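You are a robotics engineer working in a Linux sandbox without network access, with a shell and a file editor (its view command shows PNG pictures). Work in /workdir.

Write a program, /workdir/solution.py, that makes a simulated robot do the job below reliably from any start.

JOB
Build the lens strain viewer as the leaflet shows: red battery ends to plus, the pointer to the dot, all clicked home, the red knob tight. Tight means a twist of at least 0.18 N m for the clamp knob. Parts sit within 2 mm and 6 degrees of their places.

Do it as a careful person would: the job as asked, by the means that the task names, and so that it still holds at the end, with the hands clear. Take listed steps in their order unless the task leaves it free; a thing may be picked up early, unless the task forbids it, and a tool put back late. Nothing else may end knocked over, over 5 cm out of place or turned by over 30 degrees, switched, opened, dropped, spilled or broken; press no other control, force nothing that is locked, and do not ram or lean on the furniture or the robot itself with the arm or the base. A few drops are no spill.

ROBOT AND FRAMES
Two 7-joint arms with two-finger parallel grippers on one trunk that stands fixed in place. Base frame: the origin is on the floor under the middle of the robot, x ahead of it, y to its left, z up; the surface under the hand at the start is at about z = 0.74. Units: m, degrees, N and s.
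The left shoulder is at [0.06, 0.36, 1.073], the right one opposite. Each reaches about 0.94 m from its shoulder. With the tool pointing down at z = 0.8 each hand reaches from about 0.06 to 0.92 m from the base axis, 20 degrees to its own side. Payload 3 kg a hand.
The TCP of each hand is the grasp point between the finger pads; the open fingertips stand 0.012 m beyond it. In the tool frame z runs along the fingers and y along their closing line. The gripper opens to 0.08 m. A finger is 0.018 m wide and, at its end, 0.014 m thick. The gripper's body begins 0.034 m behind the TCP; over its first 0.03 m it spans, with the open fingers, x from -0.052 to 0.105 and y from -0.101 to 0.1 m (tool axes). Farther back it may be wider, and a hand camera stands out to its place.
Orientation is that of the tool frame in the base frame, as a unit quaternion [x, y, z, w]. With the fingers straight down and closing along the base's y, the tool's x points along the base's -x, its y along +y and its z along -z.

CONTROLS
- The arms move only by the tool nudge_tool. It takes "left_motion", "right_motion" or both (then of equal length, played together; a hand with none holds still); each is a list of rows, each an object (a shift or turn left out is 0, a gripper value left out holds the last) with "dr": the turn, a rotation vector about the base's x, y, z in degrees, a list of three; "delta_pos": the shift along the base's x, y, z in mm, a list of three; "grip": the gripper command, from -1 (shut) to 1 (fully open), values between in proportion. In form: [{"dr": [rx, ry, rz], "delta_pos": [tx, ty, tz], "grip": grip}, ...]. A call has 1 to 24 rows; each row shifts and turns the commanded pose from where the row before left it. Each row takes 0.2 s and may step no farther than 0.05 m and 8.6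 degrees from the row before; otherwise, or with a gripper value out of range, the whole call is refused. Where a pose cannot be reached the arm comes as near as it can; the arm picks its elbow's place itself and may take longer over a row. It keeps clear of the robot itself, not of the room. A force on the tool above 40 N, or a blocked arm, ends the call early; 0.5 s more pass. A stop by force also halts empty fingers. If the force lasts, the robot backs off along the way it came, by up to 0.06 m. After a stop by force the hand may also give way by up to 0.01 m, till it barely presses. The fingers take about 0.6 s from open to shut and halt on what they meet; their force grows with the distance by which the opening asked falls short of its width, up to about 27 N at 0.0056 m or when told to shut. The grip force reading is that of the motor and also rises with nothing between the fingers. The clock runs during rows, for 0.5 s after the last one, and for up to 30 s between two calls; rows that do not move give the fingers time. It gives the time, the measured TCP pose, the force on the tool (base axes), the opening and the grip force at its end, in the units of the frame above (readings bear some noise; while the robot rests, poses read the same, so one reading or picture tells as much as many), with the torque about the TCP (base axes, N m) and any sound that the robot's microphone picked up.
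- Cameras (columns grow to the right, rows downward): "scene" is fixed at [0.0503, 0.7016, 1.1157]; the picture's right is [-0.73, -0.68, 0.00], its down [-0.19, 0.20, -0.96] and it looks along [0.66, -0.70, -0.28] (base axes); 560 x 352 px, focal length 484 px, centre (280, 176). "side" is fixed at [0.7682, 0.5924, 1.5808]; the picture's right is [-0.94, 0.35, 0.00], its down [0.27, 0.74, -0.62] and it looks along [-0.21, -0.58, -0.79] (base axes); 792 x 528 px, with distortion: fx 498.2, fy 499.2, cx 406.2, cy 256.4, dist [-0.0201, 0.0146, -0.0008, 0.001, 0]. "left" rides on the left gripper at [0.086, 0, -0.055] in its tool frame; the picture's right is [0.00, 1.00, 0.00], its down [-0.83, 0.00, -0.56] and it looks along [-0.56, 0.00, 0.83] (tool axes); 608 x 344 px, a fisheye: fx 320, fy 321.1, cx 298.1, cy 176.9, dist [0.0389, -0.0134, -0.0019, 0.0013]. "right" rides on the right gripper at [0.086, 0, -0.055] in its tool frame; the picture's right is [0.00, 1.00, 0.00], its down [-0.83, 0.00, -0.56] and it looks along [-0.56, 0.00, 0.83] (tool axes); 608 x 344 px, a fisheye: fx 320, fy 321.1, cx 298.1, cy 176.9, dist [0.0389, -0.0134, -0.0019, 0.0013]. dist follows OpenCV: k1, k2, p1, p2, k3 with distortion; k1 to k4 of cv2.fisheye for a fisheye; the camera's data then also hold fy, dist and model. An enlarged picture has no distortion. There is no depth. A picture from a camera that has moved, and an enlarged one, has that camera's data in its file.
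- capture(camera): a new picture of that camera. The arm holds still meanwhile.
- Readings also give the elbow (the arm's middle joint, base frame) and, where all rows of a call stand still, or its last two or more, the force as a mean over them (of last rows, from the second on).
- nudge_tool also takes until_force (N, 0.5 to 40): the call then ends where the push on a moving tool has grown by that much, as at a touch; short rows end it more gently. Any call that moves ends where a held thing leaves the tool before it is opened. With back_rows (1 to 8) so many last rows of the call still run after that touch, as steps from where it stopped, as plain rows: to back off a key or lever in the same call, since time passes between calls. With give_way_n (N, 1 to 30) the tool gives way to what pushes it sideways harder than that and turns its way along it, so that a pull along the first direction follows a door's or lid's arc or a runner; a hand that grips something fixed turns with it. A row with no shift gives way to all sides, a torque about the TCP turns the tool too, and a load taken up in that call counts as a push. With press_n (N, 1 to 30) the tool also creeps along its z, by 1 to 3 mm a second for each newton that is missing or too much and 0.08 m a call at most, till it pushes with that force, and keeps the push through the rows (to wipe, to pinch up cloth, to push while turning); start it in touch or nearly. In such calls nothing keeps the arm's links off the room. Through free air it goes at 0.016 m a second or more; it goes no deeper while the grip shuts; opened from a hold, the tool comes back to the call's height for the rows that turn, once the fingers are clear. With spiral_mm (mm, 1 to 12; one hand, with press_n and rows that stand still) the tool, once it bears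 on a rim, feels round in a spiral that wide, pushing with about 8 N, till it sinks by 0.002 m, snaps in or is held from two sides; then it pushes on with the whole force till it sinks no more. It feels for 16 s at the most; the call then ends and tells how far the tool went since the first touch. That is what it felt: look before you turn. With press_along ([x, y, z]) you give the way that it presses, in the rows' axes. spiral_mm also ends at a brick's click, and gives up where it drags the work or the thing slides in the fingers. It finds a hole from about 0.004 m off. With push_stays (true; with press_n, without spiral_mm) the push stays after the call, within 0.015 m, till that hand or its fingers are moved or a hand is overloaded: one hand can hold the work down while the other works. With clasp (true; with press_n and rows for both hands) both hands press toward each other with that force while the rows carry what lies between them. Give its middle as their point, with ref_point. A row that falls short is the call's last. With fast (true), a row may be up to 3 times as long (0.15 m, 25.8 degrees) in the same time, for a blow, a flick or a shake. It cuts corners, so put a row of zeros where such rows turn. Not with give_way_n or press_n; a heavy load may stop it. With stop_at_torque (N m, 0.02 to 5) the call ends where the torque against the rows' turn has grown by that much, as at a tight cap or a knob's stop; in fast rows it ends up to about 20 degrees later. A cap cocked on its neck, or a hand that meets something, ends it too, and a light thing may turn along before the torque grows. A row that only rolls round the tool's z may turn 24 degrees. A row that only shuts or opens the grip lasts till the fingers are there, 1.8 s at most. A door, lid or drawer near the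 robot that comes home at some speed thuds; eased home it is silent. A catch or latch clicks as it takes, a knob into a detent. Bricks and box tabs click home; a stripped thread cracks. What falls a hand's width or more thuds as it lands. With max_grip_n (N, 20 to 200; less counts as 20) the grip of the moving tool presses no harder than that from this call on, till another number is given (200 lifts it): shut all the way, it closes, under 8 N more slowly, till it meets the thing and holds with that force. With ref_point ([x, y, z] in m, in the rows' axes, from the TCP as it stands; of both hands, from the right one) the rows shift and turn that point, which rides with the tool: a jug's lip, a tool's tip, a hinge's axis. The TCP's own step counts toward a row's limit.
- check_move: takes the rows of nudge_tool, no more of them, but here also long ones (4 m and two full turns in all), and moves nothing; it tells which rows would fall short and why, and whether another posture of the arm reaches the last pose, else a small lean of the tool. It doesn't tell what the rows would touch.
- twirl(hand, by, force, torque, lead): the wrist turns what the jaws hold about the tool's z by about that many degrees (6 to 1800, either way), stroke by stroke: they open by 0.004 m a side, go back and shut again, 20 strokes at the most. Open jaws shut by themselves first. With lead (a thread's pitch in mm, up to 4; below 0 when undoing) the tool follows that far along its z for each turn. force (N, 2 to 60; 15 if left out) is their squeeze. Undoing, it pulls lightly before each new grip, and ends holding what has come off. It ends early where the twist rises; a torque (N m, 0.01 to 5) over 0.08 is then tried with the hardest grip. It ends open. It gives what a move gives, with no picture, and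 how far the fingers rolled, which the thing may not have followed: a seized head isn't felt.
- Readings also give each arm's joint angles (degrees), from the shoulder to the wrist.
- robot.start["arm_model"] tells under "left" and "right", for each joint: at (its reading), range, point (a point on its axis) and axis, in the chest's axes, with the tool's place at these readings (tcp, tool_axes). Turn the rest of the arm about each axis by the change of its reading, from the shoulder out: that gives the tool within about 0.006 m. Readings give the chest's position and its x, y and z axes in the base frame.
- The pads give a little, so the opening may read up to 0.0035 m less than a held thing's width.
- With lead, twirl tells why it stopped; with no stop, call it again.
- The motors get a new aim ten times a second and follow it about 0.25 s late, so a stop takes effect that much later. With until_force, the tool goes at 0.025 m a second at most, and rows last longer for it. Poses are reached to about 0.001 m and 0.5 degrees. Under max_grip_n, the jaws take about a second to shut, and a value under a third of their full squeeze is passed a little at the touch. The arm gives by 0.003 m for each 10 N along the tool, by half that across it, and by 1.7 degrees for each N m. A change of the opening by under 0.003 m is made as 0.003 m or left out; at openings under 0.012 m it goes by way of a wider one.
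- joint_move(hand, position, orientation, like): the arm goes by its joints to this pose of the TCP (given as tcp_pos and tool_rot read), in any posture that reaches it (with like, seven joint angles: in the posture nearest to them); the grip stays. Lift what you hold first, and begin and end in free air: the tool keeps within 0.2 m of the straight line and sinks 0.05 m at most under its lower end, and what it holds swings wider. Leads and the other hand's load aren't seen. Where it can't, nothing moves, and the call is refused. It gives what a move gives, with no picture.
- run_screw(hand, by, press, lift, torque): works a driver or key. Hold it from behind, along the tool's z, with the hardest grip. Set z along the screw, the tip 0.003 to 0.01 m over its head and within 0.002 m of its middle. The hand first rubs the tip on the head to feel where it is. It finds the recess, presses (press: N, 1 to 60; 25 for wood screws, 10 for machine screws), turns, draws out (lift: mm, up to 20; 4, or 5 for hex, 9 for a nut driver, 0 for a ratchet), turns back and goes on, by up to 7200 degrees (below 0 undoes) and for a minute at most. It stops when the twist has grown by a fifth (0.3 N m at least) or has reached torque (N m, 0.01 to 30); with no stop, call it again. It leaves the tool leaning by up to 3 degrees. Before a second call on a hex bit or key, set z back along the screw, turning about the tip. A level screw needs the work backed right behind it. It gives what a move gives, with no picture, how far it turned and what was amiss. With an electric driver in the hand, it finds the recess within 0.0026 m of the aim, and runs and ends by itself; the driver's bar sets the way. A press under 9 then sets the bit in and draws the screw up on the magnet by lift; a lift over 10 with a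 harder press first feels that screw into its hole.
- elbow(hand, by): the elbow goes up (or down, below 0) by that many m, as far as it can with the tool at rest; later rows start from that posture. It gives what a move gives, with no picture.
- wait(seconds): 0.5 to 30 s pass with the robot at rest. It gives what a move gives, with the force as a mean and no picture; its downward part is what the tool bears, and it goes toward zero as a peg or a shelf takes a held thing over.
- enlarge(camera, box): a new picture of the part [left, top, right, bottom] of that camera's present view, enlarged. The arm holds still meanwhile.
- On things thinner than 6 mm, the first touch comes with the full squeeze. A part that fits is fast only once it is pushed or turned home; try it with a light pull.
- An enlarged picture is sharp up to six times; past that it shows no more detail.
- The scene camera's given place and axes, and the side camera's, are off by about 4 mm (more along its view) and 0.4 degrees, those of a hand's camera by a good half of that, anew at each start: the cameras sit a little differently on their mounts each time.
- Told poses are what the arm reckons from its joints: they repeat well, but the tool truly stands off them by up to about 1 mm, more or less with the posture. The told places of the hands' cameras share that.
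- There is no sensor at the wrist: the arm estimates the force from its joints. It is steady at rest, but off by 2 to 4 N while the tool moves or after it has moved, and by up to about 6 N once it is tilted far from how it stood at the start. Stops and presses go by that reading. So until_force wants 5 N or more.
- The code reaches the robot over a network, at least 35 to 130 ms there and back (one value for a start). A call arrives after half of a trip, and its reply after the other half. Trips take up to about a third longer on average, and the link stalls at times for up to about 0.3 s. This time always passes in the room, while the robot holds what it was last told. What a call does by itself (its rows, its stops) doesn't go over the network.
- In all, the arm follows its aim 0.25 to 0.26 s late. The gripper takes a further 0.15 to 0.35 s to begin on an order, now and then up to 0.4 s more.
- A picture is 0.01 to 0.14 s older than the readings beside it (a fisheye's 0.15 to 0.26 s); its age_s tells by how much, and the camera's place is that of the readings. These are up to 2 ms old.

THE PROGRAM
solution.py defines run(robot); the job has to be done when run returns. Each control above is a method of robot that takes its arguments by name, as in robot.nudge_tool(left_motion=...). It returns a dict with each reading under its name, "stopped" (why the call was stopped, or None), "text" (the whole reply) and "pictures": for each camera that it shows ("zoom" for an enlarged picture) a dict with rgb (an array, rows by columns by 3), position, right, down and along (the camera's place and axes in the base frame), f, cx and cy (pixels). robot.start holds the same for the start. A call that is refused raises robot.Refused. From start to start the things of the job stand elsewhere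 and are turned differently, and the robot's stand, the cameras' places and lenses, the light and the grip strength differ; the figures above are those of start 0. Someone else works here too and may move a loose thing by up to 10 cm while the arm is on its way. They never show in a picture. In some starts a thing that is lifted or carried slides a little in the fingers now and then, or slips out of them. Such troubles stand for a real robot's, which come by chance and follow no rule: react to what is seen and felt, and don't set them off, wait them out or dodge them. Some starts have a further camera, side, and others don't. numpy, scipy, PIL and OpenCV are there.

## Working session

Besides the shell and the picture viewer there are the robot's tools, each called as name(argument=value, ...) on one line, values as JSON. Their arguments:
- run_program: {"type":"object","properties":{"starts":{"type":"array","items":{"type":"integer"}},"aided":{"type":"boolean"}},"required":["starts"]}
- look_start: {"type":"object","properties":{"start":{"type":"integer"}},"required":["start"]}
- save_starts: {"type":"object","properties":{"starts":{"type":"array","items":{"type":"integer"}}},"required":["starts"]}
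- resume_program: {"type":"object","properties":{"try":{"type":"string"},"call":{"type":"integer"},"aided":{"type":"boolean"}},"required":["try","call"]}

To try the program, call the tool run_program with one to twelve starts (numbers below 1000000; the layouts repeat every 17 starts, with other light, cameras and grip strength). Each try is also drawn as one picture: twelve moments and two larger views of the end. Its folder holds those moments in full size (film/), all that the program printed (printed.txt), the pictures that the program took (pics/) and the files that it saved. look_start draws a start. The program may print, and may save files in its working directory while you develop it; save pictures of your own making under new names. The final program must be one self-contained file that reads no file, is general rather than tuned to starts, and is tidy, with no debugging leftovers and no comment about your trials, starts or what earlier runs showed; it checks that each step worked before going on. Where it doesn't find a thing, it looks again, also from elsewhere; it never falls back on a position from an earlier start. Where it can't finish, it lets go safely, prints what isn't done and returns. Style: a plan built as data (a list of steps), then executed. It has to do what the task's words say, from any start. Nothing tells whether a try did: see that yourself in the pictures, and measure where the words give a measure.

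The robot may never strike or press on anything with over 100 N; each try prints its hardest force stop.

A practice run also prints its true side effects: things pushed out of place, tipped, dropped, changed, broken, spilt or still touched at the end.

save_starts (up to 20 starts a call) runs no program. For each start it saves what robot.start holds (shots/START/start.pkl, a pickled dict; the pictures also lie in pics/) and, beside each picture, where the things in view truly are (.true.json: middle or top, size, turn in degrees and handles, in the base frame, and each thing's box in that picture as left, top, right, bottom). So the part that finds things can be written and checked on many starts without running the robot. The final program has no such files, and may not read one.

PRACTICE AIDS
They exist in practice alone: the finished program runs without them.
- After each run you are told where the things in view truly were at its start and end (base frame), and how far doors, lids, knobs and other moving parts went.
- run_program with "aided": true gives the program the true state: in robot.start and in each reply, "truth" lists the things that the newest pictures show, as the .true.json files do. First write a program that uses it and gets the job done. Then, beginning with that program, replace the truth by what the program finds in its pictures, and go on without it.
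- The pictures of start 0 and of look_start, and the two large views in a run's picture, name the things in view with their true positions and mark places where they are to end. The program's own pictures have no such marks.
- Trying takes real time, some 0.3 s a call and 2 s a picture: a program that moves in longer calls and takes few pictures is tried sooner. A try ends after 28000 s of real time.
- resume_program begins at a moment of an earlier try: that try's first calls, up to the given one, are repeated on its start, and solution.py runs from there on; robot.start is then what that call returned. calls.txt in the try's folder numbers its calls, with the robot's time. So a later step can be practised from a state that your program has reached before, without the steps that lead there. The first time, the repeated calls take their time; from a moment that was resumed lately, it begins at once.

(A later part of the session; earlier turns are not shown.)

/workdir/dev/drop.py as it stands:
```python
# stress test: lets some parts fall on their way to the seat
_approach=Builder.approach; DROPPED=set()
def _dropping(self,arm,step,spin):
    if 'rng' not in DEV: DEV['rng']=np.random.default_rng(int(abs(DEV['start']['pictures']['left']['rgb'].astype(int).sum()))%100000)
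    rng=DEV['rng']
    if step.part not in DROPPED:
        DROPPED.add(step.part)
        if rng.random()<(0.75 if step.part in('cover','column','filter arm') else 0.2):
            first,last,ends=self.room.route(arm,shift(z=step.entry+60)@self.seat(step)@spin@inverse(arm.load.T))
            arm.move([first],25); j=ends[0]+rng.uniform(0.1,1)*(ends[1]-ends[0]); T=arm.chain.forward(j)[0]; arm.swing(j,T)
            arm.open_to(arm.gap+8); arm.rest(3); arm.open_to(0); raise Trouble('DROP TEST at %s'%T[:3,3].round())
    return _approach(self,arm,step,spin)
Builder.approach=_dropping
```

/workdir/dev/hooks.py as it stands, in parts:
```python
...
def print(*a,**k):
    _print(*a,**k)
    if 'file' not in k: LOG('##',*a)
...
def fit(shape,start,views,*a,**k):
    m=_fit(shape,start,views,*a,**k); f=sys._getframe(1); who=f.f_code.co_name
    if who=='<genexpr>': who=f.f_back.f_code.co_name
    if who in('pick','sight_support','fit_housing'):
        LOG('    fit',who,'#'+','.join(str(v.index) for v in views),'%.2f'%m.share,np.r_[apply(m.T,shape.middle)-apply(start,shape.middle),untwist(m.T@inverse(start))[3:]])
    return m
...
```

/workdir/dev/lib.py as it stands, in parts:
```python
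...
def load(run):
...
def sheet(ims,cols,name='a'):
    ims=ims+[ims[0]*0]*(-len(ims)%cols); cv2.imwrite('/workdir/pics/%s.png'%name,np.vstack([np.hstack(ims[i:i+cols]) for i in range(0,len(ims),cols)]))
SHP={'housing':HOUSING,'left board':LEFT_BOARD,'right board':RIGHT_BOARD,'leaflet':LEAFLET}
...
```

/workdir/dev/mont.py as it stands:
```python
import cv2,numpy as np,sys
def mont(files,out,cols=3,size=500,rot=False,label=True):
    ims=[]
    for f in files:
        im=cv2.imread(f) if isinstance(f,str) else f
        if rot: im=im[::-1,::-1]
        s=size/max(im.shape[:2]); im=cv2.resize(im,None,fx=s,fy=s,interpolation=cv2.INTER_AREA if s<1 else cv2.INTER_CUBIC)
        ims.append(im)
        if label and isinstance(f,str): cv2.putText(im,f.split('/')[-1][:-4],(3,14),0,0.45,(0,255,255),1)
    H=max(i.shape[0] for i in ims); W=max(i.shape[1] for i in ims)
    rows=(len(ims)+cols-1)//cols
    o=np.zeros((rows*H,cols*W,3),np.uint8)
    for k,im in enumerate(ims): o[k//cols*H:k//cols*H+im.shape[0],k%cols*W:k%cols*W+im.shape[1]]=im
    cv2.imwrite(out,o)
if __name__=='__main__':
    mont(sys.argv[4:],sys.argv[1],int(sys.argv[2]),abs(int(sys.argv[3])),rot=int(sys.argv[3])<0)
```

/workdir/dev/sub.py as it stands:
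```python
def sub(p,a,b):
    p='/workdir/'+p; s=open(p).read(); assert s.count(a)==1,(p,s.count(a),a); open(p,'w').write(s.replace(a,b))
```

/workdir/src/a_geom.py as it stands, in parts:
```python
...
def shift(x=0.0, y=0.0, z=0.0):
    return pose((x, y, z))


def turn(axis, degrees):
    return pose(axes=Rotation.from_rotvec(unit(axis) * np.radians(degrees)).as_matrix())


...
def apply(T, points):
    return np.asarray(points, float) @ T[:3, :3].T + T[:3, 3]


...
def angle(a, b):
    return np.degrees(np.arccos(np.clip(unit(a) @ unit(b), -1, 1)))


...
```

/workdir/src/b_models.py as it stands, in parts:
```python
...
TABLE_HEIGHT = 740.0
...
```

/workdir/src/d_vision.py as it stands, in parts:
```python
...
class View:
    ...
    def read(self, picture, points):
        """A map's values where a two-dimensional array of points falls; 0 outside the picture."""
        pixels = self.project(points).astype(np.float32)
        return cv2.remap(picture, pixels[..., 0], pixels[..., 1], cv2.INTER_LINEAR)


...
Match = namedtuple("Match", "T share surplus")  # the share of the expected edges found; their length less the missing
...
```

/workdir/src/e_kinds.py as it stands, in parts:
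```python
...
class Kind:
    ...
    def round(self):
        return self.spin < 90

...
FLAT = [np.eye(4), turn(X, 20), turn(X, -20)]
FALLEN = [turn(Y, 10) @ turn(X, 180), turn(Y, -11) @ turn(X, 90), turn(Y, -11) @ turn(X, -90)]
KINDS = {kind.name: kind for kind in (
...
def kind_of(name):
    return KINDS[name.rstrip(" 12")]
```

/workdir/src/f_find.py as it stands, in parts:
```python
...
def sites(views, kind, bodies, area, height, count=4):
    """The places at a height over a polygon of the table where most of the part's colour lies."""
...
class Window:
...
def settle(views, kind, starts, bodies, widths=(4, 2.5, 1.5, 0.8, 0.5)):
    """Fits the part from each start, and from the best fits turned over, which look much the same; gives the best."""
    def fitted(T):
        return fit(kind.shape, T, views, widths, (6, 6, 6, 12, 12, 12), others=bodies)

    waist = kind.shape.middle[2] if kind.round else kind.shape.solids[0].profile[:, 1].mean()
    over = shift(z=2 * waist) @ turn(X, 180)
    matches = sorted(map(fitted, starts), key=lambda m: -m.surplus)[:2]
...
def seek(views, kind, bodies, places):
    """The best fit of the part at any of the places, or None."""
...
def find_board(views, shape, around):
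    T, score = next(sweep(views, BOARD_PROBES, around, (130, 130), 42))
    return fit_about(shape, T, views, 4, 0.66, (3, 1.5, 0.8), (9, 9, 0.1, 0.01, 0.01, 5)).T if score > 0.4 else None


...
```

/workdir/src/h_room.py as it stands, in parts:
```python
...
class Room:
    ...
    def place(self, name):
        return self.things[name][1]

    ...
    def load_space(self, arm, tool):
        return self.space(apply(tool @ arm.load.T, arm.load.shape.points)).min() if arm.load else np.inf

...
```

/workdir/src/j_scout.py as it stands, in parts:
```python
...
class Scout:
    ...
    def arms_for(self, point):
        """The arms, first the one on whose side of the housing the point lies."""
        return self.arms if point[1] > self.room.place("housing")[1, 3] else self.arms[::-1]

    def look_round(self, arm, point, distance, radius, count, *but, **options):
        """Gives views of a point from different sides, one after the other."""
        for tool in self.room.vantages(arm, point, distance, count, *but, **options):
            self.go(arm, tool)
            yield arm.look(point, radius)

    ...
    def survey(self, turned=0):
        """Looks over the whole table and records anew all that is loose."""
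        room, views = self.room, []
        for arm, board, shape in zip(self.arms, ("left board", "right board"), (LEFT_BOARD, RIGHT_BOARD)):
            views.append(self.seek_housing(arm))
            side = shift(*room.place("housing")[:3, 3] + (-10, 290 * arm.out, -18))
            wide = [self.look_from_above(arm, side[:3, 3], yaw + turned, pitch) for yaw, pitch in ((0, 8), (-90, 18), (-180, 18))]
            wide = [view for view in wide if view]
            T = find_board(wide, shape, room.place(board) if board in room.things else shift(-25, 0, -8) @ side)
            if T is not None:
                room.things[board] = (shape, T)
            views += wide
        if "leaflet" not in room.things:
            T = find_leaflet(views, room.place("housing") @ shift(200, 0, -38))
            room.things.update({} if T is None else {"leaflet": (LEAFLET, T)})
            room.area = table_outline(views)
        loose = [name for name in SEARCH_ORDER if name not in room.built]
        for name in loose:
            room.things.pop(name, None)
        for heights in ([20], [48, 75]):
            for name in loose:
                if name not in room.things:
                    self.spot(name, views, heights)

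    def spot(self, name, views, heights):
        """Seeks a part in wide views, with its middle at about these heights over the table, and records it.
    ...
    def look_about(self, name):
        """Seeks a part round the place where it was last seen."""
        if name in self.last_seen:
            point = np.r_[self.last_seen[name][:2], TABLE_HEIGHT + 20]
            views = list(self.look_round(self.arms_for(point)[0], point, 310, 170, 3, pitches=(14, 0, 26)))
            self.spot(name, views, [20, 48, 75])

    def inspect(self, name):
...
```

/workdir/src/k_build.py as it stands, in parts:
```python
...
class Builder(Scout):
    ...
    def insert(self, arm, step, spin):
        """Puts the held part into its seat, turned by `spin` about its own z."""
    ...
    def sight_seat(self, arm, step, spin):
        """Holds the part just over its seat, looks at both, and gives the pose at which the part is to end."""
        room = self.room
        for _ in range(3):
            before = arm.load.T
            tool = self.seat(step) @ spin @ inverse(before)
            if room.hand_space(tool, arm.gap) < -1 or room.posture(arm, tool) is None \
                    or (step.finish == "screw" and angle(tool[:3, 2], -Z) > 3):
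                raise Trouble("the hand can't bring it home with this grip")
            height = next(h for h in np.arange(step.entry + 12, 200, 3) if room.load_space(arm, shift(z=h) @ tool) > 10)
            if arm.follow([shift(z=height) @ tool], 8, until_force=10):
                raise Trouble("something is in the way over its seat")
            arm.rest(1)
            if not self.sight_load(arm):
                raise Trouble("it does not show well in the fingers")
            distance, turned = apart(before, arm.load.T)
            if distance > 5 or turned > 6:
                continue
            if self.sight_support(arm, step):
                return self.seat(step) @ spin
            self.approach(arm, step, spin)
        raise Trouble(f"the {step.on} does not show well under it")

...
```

run_program(starts=[119,121,123,125,128,130], aided=true)

```text
start 119: the program ran to its end; ended at 1317 s after 771 calls; force stops 0; side effects: none; picture: runs/039_start119/film.png
truly, at the start (base frame, m): diffuser cup middle [0.573, -0.337, 0.766], turned 91.0 degrees; teal filter ring middle [0.618, -0.41, 0.757], turned 25.0 degrees; filter arm middle [0.724, 0.327, 0.771], turned -90.0 degrees; yellow filter ring middle [0.768, -0.153, 0.757], turned -171.0 degrees; eyepiece middle [0.738, -0.425, 0.762], turned 6.0 degrees; battery middle [0.496, 0.246, 0.747], turned -68.0 degrees; battery middle [0.527, 0.183, 0.759], turned -126.0 degrees; battery cover middle [0.625, 0.266, 0.761], turned 72.0 degrees; lamp module middle [0.814, -0.254, 0.751], turned -55.0 degrees; square column middle [0.719, 0.205, 0.821], turned -90.0 degrees; clamp knob middle [0.673, -0.139, 0.75], turned 157.0 degrees; dimmer knob middle [0.643, -0.341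, 0.76], turned -157.0 degrees; right strain viewer parts board middle [0.645, -0.278, 0.75], turned -85.0 degrees; viewer housing middle [0.679, 0.005, 0.764], turned -90.0 degrees; left strain viewer parts board middle [0.649, 0.285, 0.755], turned -90.0 degrees; strain viewer leaflet middle [0.975, -0.009, 0.873], turned -91.0 degrees
truly, at the end (base frame, m): diffuser cup middle [0.709, 0.006, 0.792], turned 90.0 degrees; teal filter ring middle [0.71, 0.007, 0.804], turned -22.0 degrees; filter arm middle [0.709, 0.034, 0.87], turned -90.0 degrees; yellow filter ring middle [0.71, 0.007, 0.87], turned -145.0 degrees; eyepiece middle [0.71, 0.006, 0.886], turned -152.0 degrees; battery middle [0.641, 0.035, 0.766], turned -90.0 degrees; battery middle [0.641, -0.022, 0.767], turned -90.0 degrees; battery cover middle [0.641, 0.007, 0.783], turned 90.0 degrees; lamp module middle [0.709, 0.006, 0.79], turned -90.0 degrees; square column middle [0.709, 0.074, 0.829], turned 90.0 degrees; clamp knob middle [0.709, 0.074, 0.89], turned 94.0 degrees; dimmer knob middle [0.711, -0.06, 0.786], turned -91.0 degrees
battery 1: built in
battery 2: built in
cover: DROP TEST at [649.  66. 872.]
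cover: built in
dimmer knob: built in
lamp: built in
diffuser cup: the fingers did not close on it as planned
diffuser cup: built in
teal ring: built in
column: DROP TEST at [713.  96. 943.]
column: built in
filter arm: built in
clamp knob: built in
yellow ring: built in
eyepiece: built in

start 121: the program ran to its end; ended at 1504 s after 888 calls; force stops 0; side effects: none; picture: runs/039_start121/film.png
truly, at the start (base frame, m): diffuser cup middle [0.484, -0.28, 0.766], turned -83.0 degrees; teal filter ring middle [0.684, -0.302, 0.758], turned 110.0 degrees; filter arm middle [0.629, 0.385, 0.771], turned -81.0 degrees; yellow filter ring middle [0.466, -0.152, 0.758], turned -170.0 degrees; eyepiece middle [0.559, -0.331, 0.766], turned -139.0 degrees; battery middle [0.468, 0.324, 0.759], turned -6.0 degrees; battery middle [0.502, 0.216, 0.759], turned 44.0 degrees; battery cover middle [0.529, 0.451, 0.761], turned 84.0 degrees; lamp module middle [0.72, -0.161, 0.763], turned -149.0 degrees; square column middle [0.642, 0.263, 0.821], turned -81.0 degrees; clamp knob middle [0.638, -0.119, 0.759], turned -112.0 degrees; dimmer knob middle [0.543, -0.123, 0.76], turned 76.0 degrees; right strain viewer parts board middle [0.588, -0.221, 0.75], turned -101.0 degrees; left strain viewer parts board middle [0.561, 0.332, 0.755], turned -81.0 degrees; viewer housing middle [0.629, 0.055, 0.764], turned -90.0 degrees; strain viewer leaflet middle [0.916, 0.104, 0.873], turned -72.0 degrees
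truly, at the end (base frame, m): diffuser cup middle [0.659, 0.056, 0.792], turned -86.0 degrees; teal filter ring middle [0.66, 0.056, 0.804], turned 39.0 degrees; filter arm middle [0.659, 0.083, 0.87], turned -90.0 degrees; yellow filter ring middle [0.66, 0.056, 0.87], turned 65.0 degrees; eyepiece middle [0.659, 0.056, 0.886], turned -138.0 degrees; battery middle [0.591, 0.084, 0.767], turned -90.0 degrees; battery middle [0.591, 0.026, 0.766], turned -90.0 degrees; battery cover middle [0.591, 0.055, 0.783], turned 90.0 degrees; lamp module middle [0.659, 0.055, 0.79], turned -90.0 degrees; square column middle [0.659, 0.123, 0.829], turned -90.0 degrees; clamp knob middle [0.659, 0.123, 0.89], turned -126.0 degrees; dimmer knob middle [0.662, -0.011, 0.786], turned -89.0 degrees
battery 1: DROP TEST at [587.  48. 848.]
battery 1: built in
battery 2: DROP TEST at [614. 114. 886.]
battery 2: built in
cover: DROP TEST at [561. 394. 938.]
cover: built in
dimmer knob: built in
lamp: built in
diffuser cup: built in
teal ring: DROP TEST at [667.  36. 876.]
teal ring: built in
column: DROP TEST at [651. 224. 918.]
column: built in
filter arm: DROP TEST at [664. 158. 955.]
filter arm: built in
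clamp knob: built in
yellow ring: built in
eyepiece: built in

start 123: the program ran to its end; ended at 1572 s after 934 calls; force stops 0; side effects: none; picture: runs/039_start123/film.png
truly, at the start (base frame, m): diffuser cup middle [0.491, -0.305, 0.766], turned 104.0 degrees; teal filter ring middle [0.474, -0.387, 0.757], turned 112.0 degrees; filter arm middle [0.626, 0.254, 0.771], turned -86.0 degrees; yellow filter ring middle [0.472, -0.21, 0.756], turned 108.0 degrees; eyepiece middle [0.649, -0.453, 0.766], turned 77.0 degrees; battery middle [0.518, 0.325, 0.759], turned -168.0 degrees; battery middle [0.516, 0.271, 0.759], turned -151.0 degrees; battery cover middle [0.513, 0.11, 0.761], turned -156.0 degrees; lamp module middle [0.61, -0.381, 0.763], turned 51.0 degrees; square column middle [0.63, 0.132, 0.821], turned -86.0 degrees; clamp knob middle [0.705, -0.256, 0.759], turned 59.0 degrees; dimmer knob middle [0.705, -0.186, 0.752], turned -3.0 degrees; right strain viewer parts board middle [0.605, -0.333, 0.75], turned -91.0 degrees; left strain viewer parts board middle [0.554, 0.207, 0.755], turned -86.0 degrees; viewer housing middle [0.629, -0.045, 0.764], turned -90.0 degrees; strain viewer leaflet middle [0.884, -0.092, 0.873], turned -88.0 degrees
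truly, at the end (base frame, m): diffuser cup middle [0.66, -0.044, 0.792], turned 108.0 degrees; teal filter ring middle [0.659, -0.044, 0.804], turned 118.0 degrees; filter arm middle [0.659, -0.017, 0.87], turned -90.0 degrees; yellow filter ring middle [0.659, -0.044, 0.87], turned 1.0 degrees; eyepiece middle [0.659, -0.044, 0.886], turned 79.0 degrees; battery middle [0.591, -0.015, 0.766], turned -90.0 degrees; battery middle [0.591, -0.073, 0.767], turned -90.0 degrees; battery cover middle [0.591, -0.044, 0.783], turned 90.0 degrees; lamp module middle [0.659, -0.044, 0.79], turned 90.0 degrees; square column middle [0.659, 0.024, 0.829], turned 180.0 degrees; clamp knob middle [0.659, 0.024, 0.89], turned 64.0 degrees; dimmer knob middle [0.662, -0.11, 0.786], turned -90.0 degrees
battery 1: built in
battery 2: it is no longer where it was
battery 2: built in
cover: DROP TEST at [577.   2. 873.]
cover: built in
dimmer knob: built in
lamp: DROP TEST at [ 668. -119.  853.]
lamp: built in
diffuser cup: built in
teal ring: DROP TEST at [ 570. -313.  816.]
teal ring: built in
column: DROP TEST at [643. 101. 918.]
column: built in
filter arm: DROP TEST at [662.  33. 960.]
filter arm: built in
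clamp knob: built in
yellow ring: built in
eyepiece: built in

start 125: the program ran to its end; ended at 1111 s after 720 calls; force stops 0; side effects: none; picture: runs/039_start125/film.png
truly, at the start (base frame, m): diffuser cup middle [0.524, -0.209, 0.766], turned -120.0 degrees; teal filter ring middle [0.491, -0.329, 0.758], turned 85.0 degrees; filter arm middle [0.657, 0.412, 0.771], turned -83.0 degrees; yellow filter ring middle [0.713, -0.174, 0.757], turned -49.0 degrees; eyepiece middle [0.6, -0.32, 0.766], turned -87.0 degrees; battery middle [0.54, 0.376, 0.759], turned 134.0 degrees; battery middle [0.79, 0.368, 0.747], turned -48.0 degrees; battery cover middle [0.514, 0.236, 0.761], turned 172.0 degrees; lamp module middle [0.514, -0.122, 0.762], turned -93.0 degrees; square column middle [0.666, 0.29, 0.821], turned -83.0 degrees; clamp knob middle [0.64, -0.256, 0.759], turned -125.0 degrees; dimmer knob middle [0.59, -0.084, 0.752], turned -3.0 degrees; right strain viewer parts board middle [0.575, -0.226, 0.75], turned -93.0 degrees; left strain viewer parts board middle [0.588, 0.361, 0.755], turned -83.0 degrees; viewer housing middle [0.629, 0.055, 0.764], turned -90.0 degrees; strain viewer leaflet middle [0.919, 0.011, 0.873], turned -97.0 degrees
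truly, at the end (base frame, m): diffuser cup middle [0.659, 0.056, 0.792], turned -115.0 degrees; teal filter ring middle [0.66, 0.056, 0.804], turned -167.0 degrees; filter arm middle [0.651, 0.144, 0.841], turned -72.0 degrees; yellow filter ring middle [0.717, -0.174, 0.756], turned -46.0 degrees; eyepiece middle [0.6, -0.32, 0.766], turned -87.0 degrees; battery middle [0.591, 0.027, 0.766], turned -90.0 degrees; battery middle [0.591, 0.084, 0.766], turned -90.0 degrees; battery cover middle [0.591, 0.055, 0.783], turned 90.0 degrees; lamp module middle [0.659, 0.055, 0.79], turned -90.0 degrees; square column middle [0.659, 0.123, 0.829], turned 91.0 degrees; clamp knob middle [0.64, -0.256, 0.759], turned -125.0 degrees; dimmer knob middle [0.661, -0.011, 0.786], turned -90.0 degrees
battery 1: built in
battery 2: built in
cover: DROP TEST at [563. 151. 832.]
cover: built in
dimmer knob: built in
lamp: built in
diffuser cup: built in
teal ring: DROP TEST at [660. -50. 857.]
teal ring: built in
column: DROP TEST at [669. 242. 918.]
column: built in
filter arm: DROP TEST at [673. 187. 942.]
filter arm: the filter arm is nowhere in sight
Not done: filter arm, clamp knob, yellow ring, eyepiece

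start 128: the program ran to its end; ended at 1219 s after 713 calls; force stops 0; side effects: none; picture: runs/039_start128/film.png
truly, at the start (base frame, m): diffuser cup middle [0.436, -0.214, 0.766], turned -91.0 degrees; teal filter ring middle [0.454, -0.339, 0.758], turned -135.0 degrees; filter arm middle [0.617, 0.314, 0.771], turned -92.0 degrees; yellow filter ring middle [0.55, -0.387, 0.758], turned -177.0 degrees; eyepiece middle [0.576, -0.187, 0.766], turned -7.0 degrees; battery middle [0.421, 0.364, 0.759], turned 147.0 degrees; battery middle [0.516, 0.182, 0.759], turned -178.0 degrees; battery cover middle [0.526, 0.273, 0.761], turned -101.0 degrees; lamp module middle [0.653, -0.35, 0.763], turned 135.0 degrees; square column middle [0.608, 0.192, 0.821], turned -92.0 degrees; clamp knob middle [0.502, -0.193, 0.759], turned 171.0 degrees; dimmer knob middle [0.651, -0.213, 0.76], turned -105.0 degrees; right strain viewer parts board middle [0.55, -0.254, 0.75], turned -91.0 degrees; viewer housing middle [0.579, 0.005, 0.764], turned -90.0 degrees; left strain viewer parts board middle [0.541, 0.274, 0.755], turned -92.0 degrees; strain viewer leaflet middle [0.882, -0.07, 0.873], turned -106.0 degrees
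truly, at the end (base frame, m): diffuser cup middle [0.609, 0.005, 0.792], turned -90.0 degrees; teal filter ring middle [0.609, 0.005, 0.804], turned -130.0 degrees; filter arm middle [0.608, 0.033, 0.87], turned -90.0 degrees; yellow filter ring middle [0.608, 0.006, 0.87], turned 138.0 degrees; eyepiece middle [0.609, 0.006, 0.886], turned -11.0 degrees; battery middle [0.541, -0.023, 0.767], turned -90.0 degrees; battery middle [0.541, 0.034, 0.766], turned -90.0 degrees; battery cover middle [0.541, 0.006, 0.783], turned -90.0 degrees; lamp module middle [0.609, 0.005, 0.79], turned 90.0 degrees; square column middle [0.609, 0.073, 0.829], turned 90.0 degrees; clamp knob middle [0.609, 0.073, 0.89], turned -170.0 degrees; dimmer knob middle [0.61, -0.061, 0.786], turned -90.0 degrees
battery 1: built in
battery 2: built in
cover: built in
dimmer knob: DROP TEST at [624. -98. 848.]
dimmer knob: built in
lamp: built in
diffuser cup: built in
teal ring: built in
column: DROP TEST at [611.  95. 942.]
column: built in
filter arm: DROP TEST at [629. 305. 895.]
filter arm: built in
clamp knob: built in
yellow ring: built in
eyepiece: built in

start 130: the program ran to its end; ended at 1617 s after 851 calls; force stops 0; side effects: none; picture: runs/039_start130/film.png
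truly, at the start (base frame, m): diffuser cup middle [0.637, -0.206, 0.766], turned -147.0 degrees; teal filter ring middle [0.541, -0.228, 0.758], turned 174.0 degrees; filter arm middle [0.64, 0.332, 0.771], turned -84.0 degrees; yellow filter ring middle [0.683, -0.327, 0.761], turned -122.0 degrees; eyepiece middle [0.534, -0.379, 0.766], turned -163.0 degrees; battery middle [0.541, 0.386, 0.759], turned 9.0 degrees; battery middle [0.703, 0.159, 0.755], turned -95.0 degrees; battery cover middle [0.48, 0.171, 0.761], turned 173.0 degrees; lamp module middle [0.572, -0.161, 0.763], turned -162.0 degrees; square column middle [0.647, 0.21, 0.821], turned -84.0 degrees; clamp knob middle [0.721, -0.206, 0.759], turned -175.0 degrees; dimmer knob middle [0.647, -0.407, 0.752], turned 178.0 degrees; right strain viewer parts board middle [0.611, -0.269, 0.75], turned -92.0 degrees; viewer housing middle [0.629, 0.005, 0.764], turned -90.0 degrees; left strain viewer parts board middle [0.57, 0.283, 0.755], turned -84.0 degrees
truly, at the end (base frame, m): diffuser cup middle [0.659, 0.006, 0.792], turned -147.0 degrees; teal filter ring middle [0.659, 0.006, 0.804], turned 159.0 degrees; filter arm middle [0.64, 0.332, 0.771], turned -84.0 degrees; yellow filter ring middle [0.683, -0.327, 0.761], turned -122.0 degrees; eyepiece middle [0.534, -0.379, 0.766], turned -163.0 degrees; battery middle [0.591, -0.023, 0.766], turned -90.0 degrees; battery middle [0.591, 0.034, 0.766], turned -90.0 degrees; battery cover middle [0.591, 0.006, 0.783], turned 90.0 degrees; lamp module middle [0.659, 0.006, 0.79], turned 90.0 degrees; square column middle [0.66, 0.091, 0.845], turned -11.0 degrees; clamp knob middle [0.721, -0.206, 0.759], turned -175.0 degrees; dimmer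 knob middle [0.661, -0.061, 0.786], turned -91.0 degrees
battery 1: built in
battery 2: DROP TEST at [638.  75. 836.]
battery 2: built in
cover: DROP TEST at [581.  30. 849.]
cover: built in
dimmer knob: built in
lamp: it is no longer where it was
lamp: built in
diffuser cup: built in
teal ring: built in
column: DROP TEST at [660.  90. 945.]
column: no hand can get at it
column: no hand can get at it
column: no hand can get at it
column: no hand can get at it
column: no hand can get at it
column: no hand can get at it
column: no hand can get at it
Not done: column, filter arm, clamp knob, yellow ring, eyepiece
```

```bash
cd /workdir; python dev/sm.py 039 | grep -v "left the tool\|DROP\|heard: thud" | grep "^039\|leant\|##\|False\|confirmed\|Tipping\|price [0-9][0-9][0-9]" | cut -c1-170; sed -n '/column: DROP/,$p' runs/039_start130/log.txt | head -8 | cut -c1-170; cd dev; python - <<'E'
from lib import *
ims=[]
V=load('039_start125'); k=[v.index for v in V if v.tag.startswith('filter arm')]
for v in V[k[3]:k[3]+3]: ims.append(cv2.resize(v.rgb[:,:,::-1],(400,400)))
V=load('039_start130'); k=[v.index for v in V if v.tag.startswith('column')]
for v in V[k[4]:k[4]+9:3]: ims.append(cv2.resize(v.rgb[:,:,::-1],(400,400)))
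sheet(ims,3)
E
```

```text
039_start119 built 12 real  1807
  321 lamp| choose Moving right 8s price 152 play 18 tilt 30>42 goal [ 717. -267. 768.] tilt 108
  440 diffuse| ## diffuser cup: the fingers did not close on it as planned
039_start121 built 12 real  1984
  810 clamp k| lower False height 12.8 off [0.1 0.2]
039_start123 built 12 real  2015
  116 battery| ## battery 2: it is no longer where it was
  438 lamp| choose Moving right 12s price 139 play 18 tilt 30>42 goal [ 607. -256. 768.] tilt 108
  681 column| choose Building left 0s price 116 play 5 tilt 39>48 goal [660. 23. 761.] tilt 0
  715 column| confirmed at [660. 22. 829.] tilt 0 yaw -0 | err [ 0.3 -2.4 0.3] true tilt 0 yaw 180
039_start125 built 8 real  1206
  717 filter | ## filter arm: the filter arm is nowhere in sight
  718 filter | ## Not done: filter arm, clamp knob, yellow ring, eyepiece
039_start128 built 12 real  1798
039_start130 built 7 real  2082
  371 lamp| choose Moving right 2s price 160 play 5 tilt 13>24 goal [ 601. -283. 766.] tilt 96
  375 lamp| ## lamp: it is no longer where it was
  566 column| ## column: no hand can get at it
  613 column| ## column: no hand can get at it
  660 column| ## column: no hand can get at it
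  707 column| ## column: no hand can get at it
  754 column| ## column: no hand can get at it
  801 column| ## column: no hand can get at it
  848 column| ## column: no hand can get at it
[512 746] ## column: DROP TEST at [660.  90. 945.]
[513 748] ===== column real 1117
[522 759]   spot column [20, 48, 75] #93.. 5s at [646. 211. 822.] tilt 0 yaw 5 | err [-14.2 119.6 -23.1] true tilt 0 yaw -11
[528 770]   inspect column #96,97 1s at [647. 209. 703.] tilt 179 yaw 6 | err [ -13.1  117.5 -141.7] true tilt 0 yaw -11
[537 801]     fit fit_housing #99,100 0.90 [ 0.5  0.4 -0.   0.   0.   0. ]
[557 841]     fit fit_housing #105,106 0.96 [ 0.1 -0.4  0.   0.  -0.  -0.2]
[566 853]   spot column [20] #98.. 8s at [648. 209. 822.] tilt 0 yaw 6 | err [-12.1 118.  -23. ] true tilt 0 yaw -11
[566 853]   spot filter arm [20] #98.. 7s at [640. 332. 770.] tilt 1 yaw -85 | err [-0.3 -0.4 -1. ] true tilt 0 yaw -84
```

View /workdir/pics/a.png

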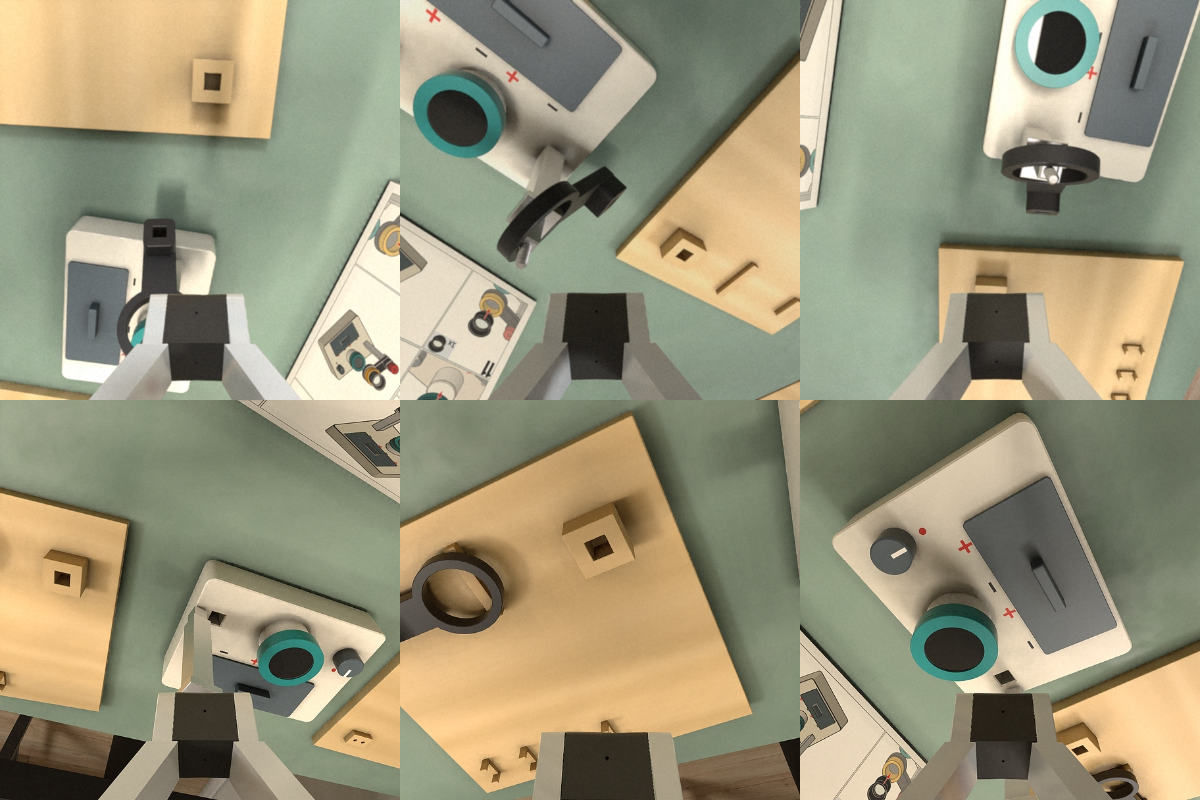

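```bash
cd /workdir && python - <<'E'
import sys; sys.path.insert(0,'dev')
from sub import sub
sub('src/f_find.py','''    def fitted(T):
        return fit(kind.shape, T, views, widths, (6, 6, 6, 12, 12, 12), others=bodies)
''','''    def fitted(T):
        match = fit(kind.shape, T, views, widths, (6, 6, 6, 12, 12, 12), others=bodies)
        sunk = apply(match.T, kind.shape.points)[:, 2].min() < TABLE_HEIGHT - 7
        return Match(match.T, 0.0, -abs(match.surplus) - 100) if sunk else match
''')
sub('src/e_kinds.py','''FALLEN = [turn(Y, 10) @ turn(X, 180), turn(Y, -11) @ turn(X, 90), turn(Y, -11) @ turn(X, -90)]''',
'''FALLEN = [turn(Y, 10) @ turn(X, 180), turn(Y, -11) @ turn(X, 90), turn(Y, -11) @ turn(X, -90),
          turn(Y, -25), turn(Y, -50), turn(Y, 25)]''')
E
cd dev; cat > t.py <<'E'
from lib import *
import time
for run,name in (('039_start125','filter arm'),('039_start130','column')):
    V=load(run); k=[v.index for v in V if v.tag.startswith(name)]; vs=V[k[3]:k[3]+3]; kind=kind_of(name)
    bodies=[(SHP.get(m) or kind_of(m).shape,P) for m,P in vs[0].things.items() if m!=name]
    print([ (t['centre'],t['tilt']) for t in vs[0].truth if name in t['name']],vs[0].point)
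    for h in (20,48,75,105):
        t0=time.time(); S=sites(vs,kind,bodies,vs[0].area,h); m=seek(vs,kind,bodies,S)
        print(h,S.round().tolist(),m and (apply(m.T,kind.shape.middle).round(),round(angle(m.T[:3,2],Z)),m.share,m.surplus),'%.0fs'%(time.time()-t0))
E
python t.py
```

```text
[([0.651, 0.144, 0.841], 62)] [673.6 187.  760. ]
20 [[648.0, 145.0, 760.0], [546.0, 223.0, 760.0]] None 6s
48 [[648.0, 151.0, 788.0]] None 3s
75 [[651.0, 145.0, 815.0]] (array([650., 146., 835.]), 61, np.float32(0.52727467), np.float32(72.877914)) 3s
105 [[651.0, 133.0, 845.0]] (array([650., 145., 841.]), 62, np.float32(0.6570933), np.float32(410.95602)) 2s
[([0.66, 0.091, 0.845], 0)] [660.6  90.2 760. ]
20 [] None 0s
48 [[381.0, -28.0, 788.0]] None 0s
75 [[441.0, -10.0, 815.0], [690.0, 95.0, 815.0]] None 2s
105 [[498.0, 14.0, 845.0], [675.0, 92.0, 845.0]] None 2s
```

```bash
cd /workdir && python - <<'E'
import sys; sys.path.insert(0,'dev')
from sub import sub
sub('src/j_scout.py','''        """Seeks a part round the place where it was last seen."""
        if name in self.last_seen:
            point = np.r_[self.last_seen[name][:2], TABLE_HEIGHT + 20]
            views = list(self.look_round(self.arms_for(point)[0], point, 310, 170, 3, pitches=(14, 0, 26)))
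            self.spot(name, views, [20, 48, 75])
''','''        """Seeks a part round and below the place where it was last seen."""
        if name not in self.last_seen:
            return
        point = np.r_[self.last_seen[name][:2], TABLE_HEIGHT + 20]
        for arm in self.arms_for(point):
            views = list(self.look_round(arm, point, 310, 170, 3, pitches=(14, 0, 26)))
            if views:
                return self.spot(name, views, np.arange(20, max(90, self.last_seen[name][2] - TABLE_HEIGHT + 15), 27))
''')
sub('src/j_scout.py','''            T = find_board(wide, shape, room.place(board) if board in room.things else shift(-25, 0, -8) @ side)
''','''            around = room.place(board) if board in room.things else shift(-25, 0, -8) @ side
            T = find_board(wide, shape, around) if wide else None
''')
sub('src/k_build.py','''            height = next(h for h in np.arange(step.entry + 12, 200, 3) if room.load_space(arm, shift(z=h) @ tool) > 10)
''','''            heights = step.entry + np.arange(12, 61, 3)
            height = next((h for h in heights if room.load_space(arm, shift(z=h) @ tool) > 10), heights[-1])
''')
E
cat src/[a-y]_*.py > /tmp/s.py; python -m pyflakes /tmp/s.py 2>&1 | head; python -m pycodestyle --max-line-length=120 /tmp/s.py 2>&1 | head -5; awk 'length>120' /tmp/s.py | wc -l; awk 'length>125' /tmp/s.py | wc -l; grep -h "sight_load\|lower" runs/039*/log.txt | wc -l
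python - <<'E'
import ast,re
s=open('/tmp/s.py').read(); t=ast.parse(s)
names=set()
for n in ast.walk(t):
    if isinstance(n,(ast.FunctionDef,ast.ClassDef)): names.add(n.name)
for n in t.body:
    if isinstance(n,ast.Assign):
        for x in ast.walk(n.targets[0]):
            if isinstance(x,ast.Name): names.add(x.id)
    if isinstance(n,(ast.Import,ast.ImportFrom)):
        for a in n.names: names.add(a.asname or a.name)
print([n for n in names if len(re.findall(r'\b%s\b'%n,s))<2])
E
```

```text
python3.13: No module named pyflakes
python3.13: No module named pycodestyle
19
6
148
[]
```

```bash
cd /workdir && awk 'length>120 {print FILENAME":"FNR": "$0}' src/*.py; grep -n -B3 -A3 '^# ------' /tmp/s.py | grep -c .; python - <<'E'
import re
s=open('/tmp/s.py').read()
for m in re.finditer(r'\n{4,}',s): print('blank run at',s[:m.start()].count('\n')+1)
for m in re.finditer(r'[^\n]\n\n?# -----------------',s): print('few blanks at',s[:m.start()].count('\n')+1)
E
```

```text
src/b_models.py:25:     return Shape([block(125, 125, -12, 0)] + [block(dx, dy, 0, top, shift(x, y)) for x, y, dx, dy, top in fixtures], step=4)
src/b_models.py:57: PINS = Shape([lathe(None, (0, -7.8), (0.6, -7.8), (1.4, -6.3), (1.4, 0), (0, 0), at=shift(y=y)) for y in (-6, 6)], step=0.6)
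src/b_models.py:58: CUP = Shape([lathe("white", (0, 24), (19.7, 24), (19.7, 1.2), (20.9, 0), (23, 0), (23, 26.6), (21.6, 28), (0, 28))], step=1.3)
src/f_find.py:141:     """The heading and the contrast of the brightest radial stripe on a face of the dimmer knob; None if not in sight."""
src/f_find.py:169:     best = max((fit(PINS, turn(Z, a), views, (1.2, 0.6, 0.4), (0.05, 0.05, 0.3, 0.1, 0.1, 10), others=[(LAMP, T), *bodies],
src/g_arm.py:13: Load = namedtuple("Load", "name shape T width")  # a held part, its pose in the tool frame, its width between the fingers
src/g_arm.py:147:         """Goes by the joints to a pose in free air, in the given posture; where that is refused, the same way by rows."""
src/h_room.py:38:         """How far each point is from anything. A wall is to the table's right, and a table with things on it to its left."""
src/i_grip.py:34:     """Gives (price, width, grip) for grips on a part from any side, where the fingers meet it on nearly opposite points."""
src/i_grip.py:73:     options = [(price + extra(room.place(name) @ grip), width, grip) for price, width, grip in errand.grips() if price < np.inf]
src/i_grip.py:150:         return [(70 * rank + 2 * abs(off), pitch) for rank, tilt in enumerate(self.kind.rests) for off in range(-18, 19, 6)
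src/i_grip.py:203:         """A price for each attitude by the part's tilt, endless where it might fall back or the hand would touch first."""
src/i_grip.py:221:     """Flat spots for a part near a point, with space round them, and away from tall things that would cramp the hand."""
src/i_grip.py:235:     headroom = np.minimum(tall + 50, np.minimum(spots[:, 1] - room.area[:, 1].min(), room.area[:, 1].max() - spots[:, 1]))
src/j_scout.py:80:             each = [untwist(inverse(placed(x)) @ view.T @ twist(x[:6]) @ inverse(view.T) @ match.T) for view, match in matches]
src/j_scout.py:112:             wide = [self.look_from_above(arm, side[:3, 3], yaw + turned, pitch) for yaw, pitch in ((0, 8), (-90, 18), (-180, 18))]
src/k_build.py:117:         if not (shut and (6 if isinstance(errand, (Freeing, Tipping)) else hold.width - 4.5) < arm.gap < hold.width + 2):
src/k_build.py:144:         opening = load.width + next((play for play in (16, 12, 8, 5) if self.room.hand_space(tool, load.width + play) > 2), 3.5)
src/l_plan.py:10:     """A battery's way into its slot: its outer end dips in and goes against the wall, so that the other clears the divider."""
111
blank run at 259
blank run at 1179
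few blanks at 935
```

```bash
cd /workdir && wc -l src/*.py && awk 'length>120 {print FILENAME":"FNR": "length}' src/*.py
```

```text
   260 src/a_geom.py
    74 src/b_models.py
    33 src/c_hand.py
   207 src/d_vision.py
    71 src/e_kinds.py
   290 src/f_find.py
   245 src/g_arm.py
   114 src/h_room.py
   241 src/i_grip.py
   198 src/j_scout.py
   322 src/k_build.py
    45 src/l_plan.py
  2100 total
src/b_models.py:25: 124
src/b_models.py:57: 124
src/b_models.py:58: 126
src/f_find.py:141: 121
src/f_find.py:169: 123
src/g_arm.py:13: 121
src/g_arm.py:147: 122
src/h_room.py:38: 125
src/i_grip.py:34: 124
src/i_grip.py:73: 128
src/i_grip.py:150: 123
src/i_grip.py:203: 123
src/i_grip.py:221: 121
src/i_grip.py:235: 122
src/j_scout.py:80: 127
src/j_scout.py:112: 130
src/k_build.py:117: 121
src/k_build.py:144: 128
src/l_plan.py:10: 127
```

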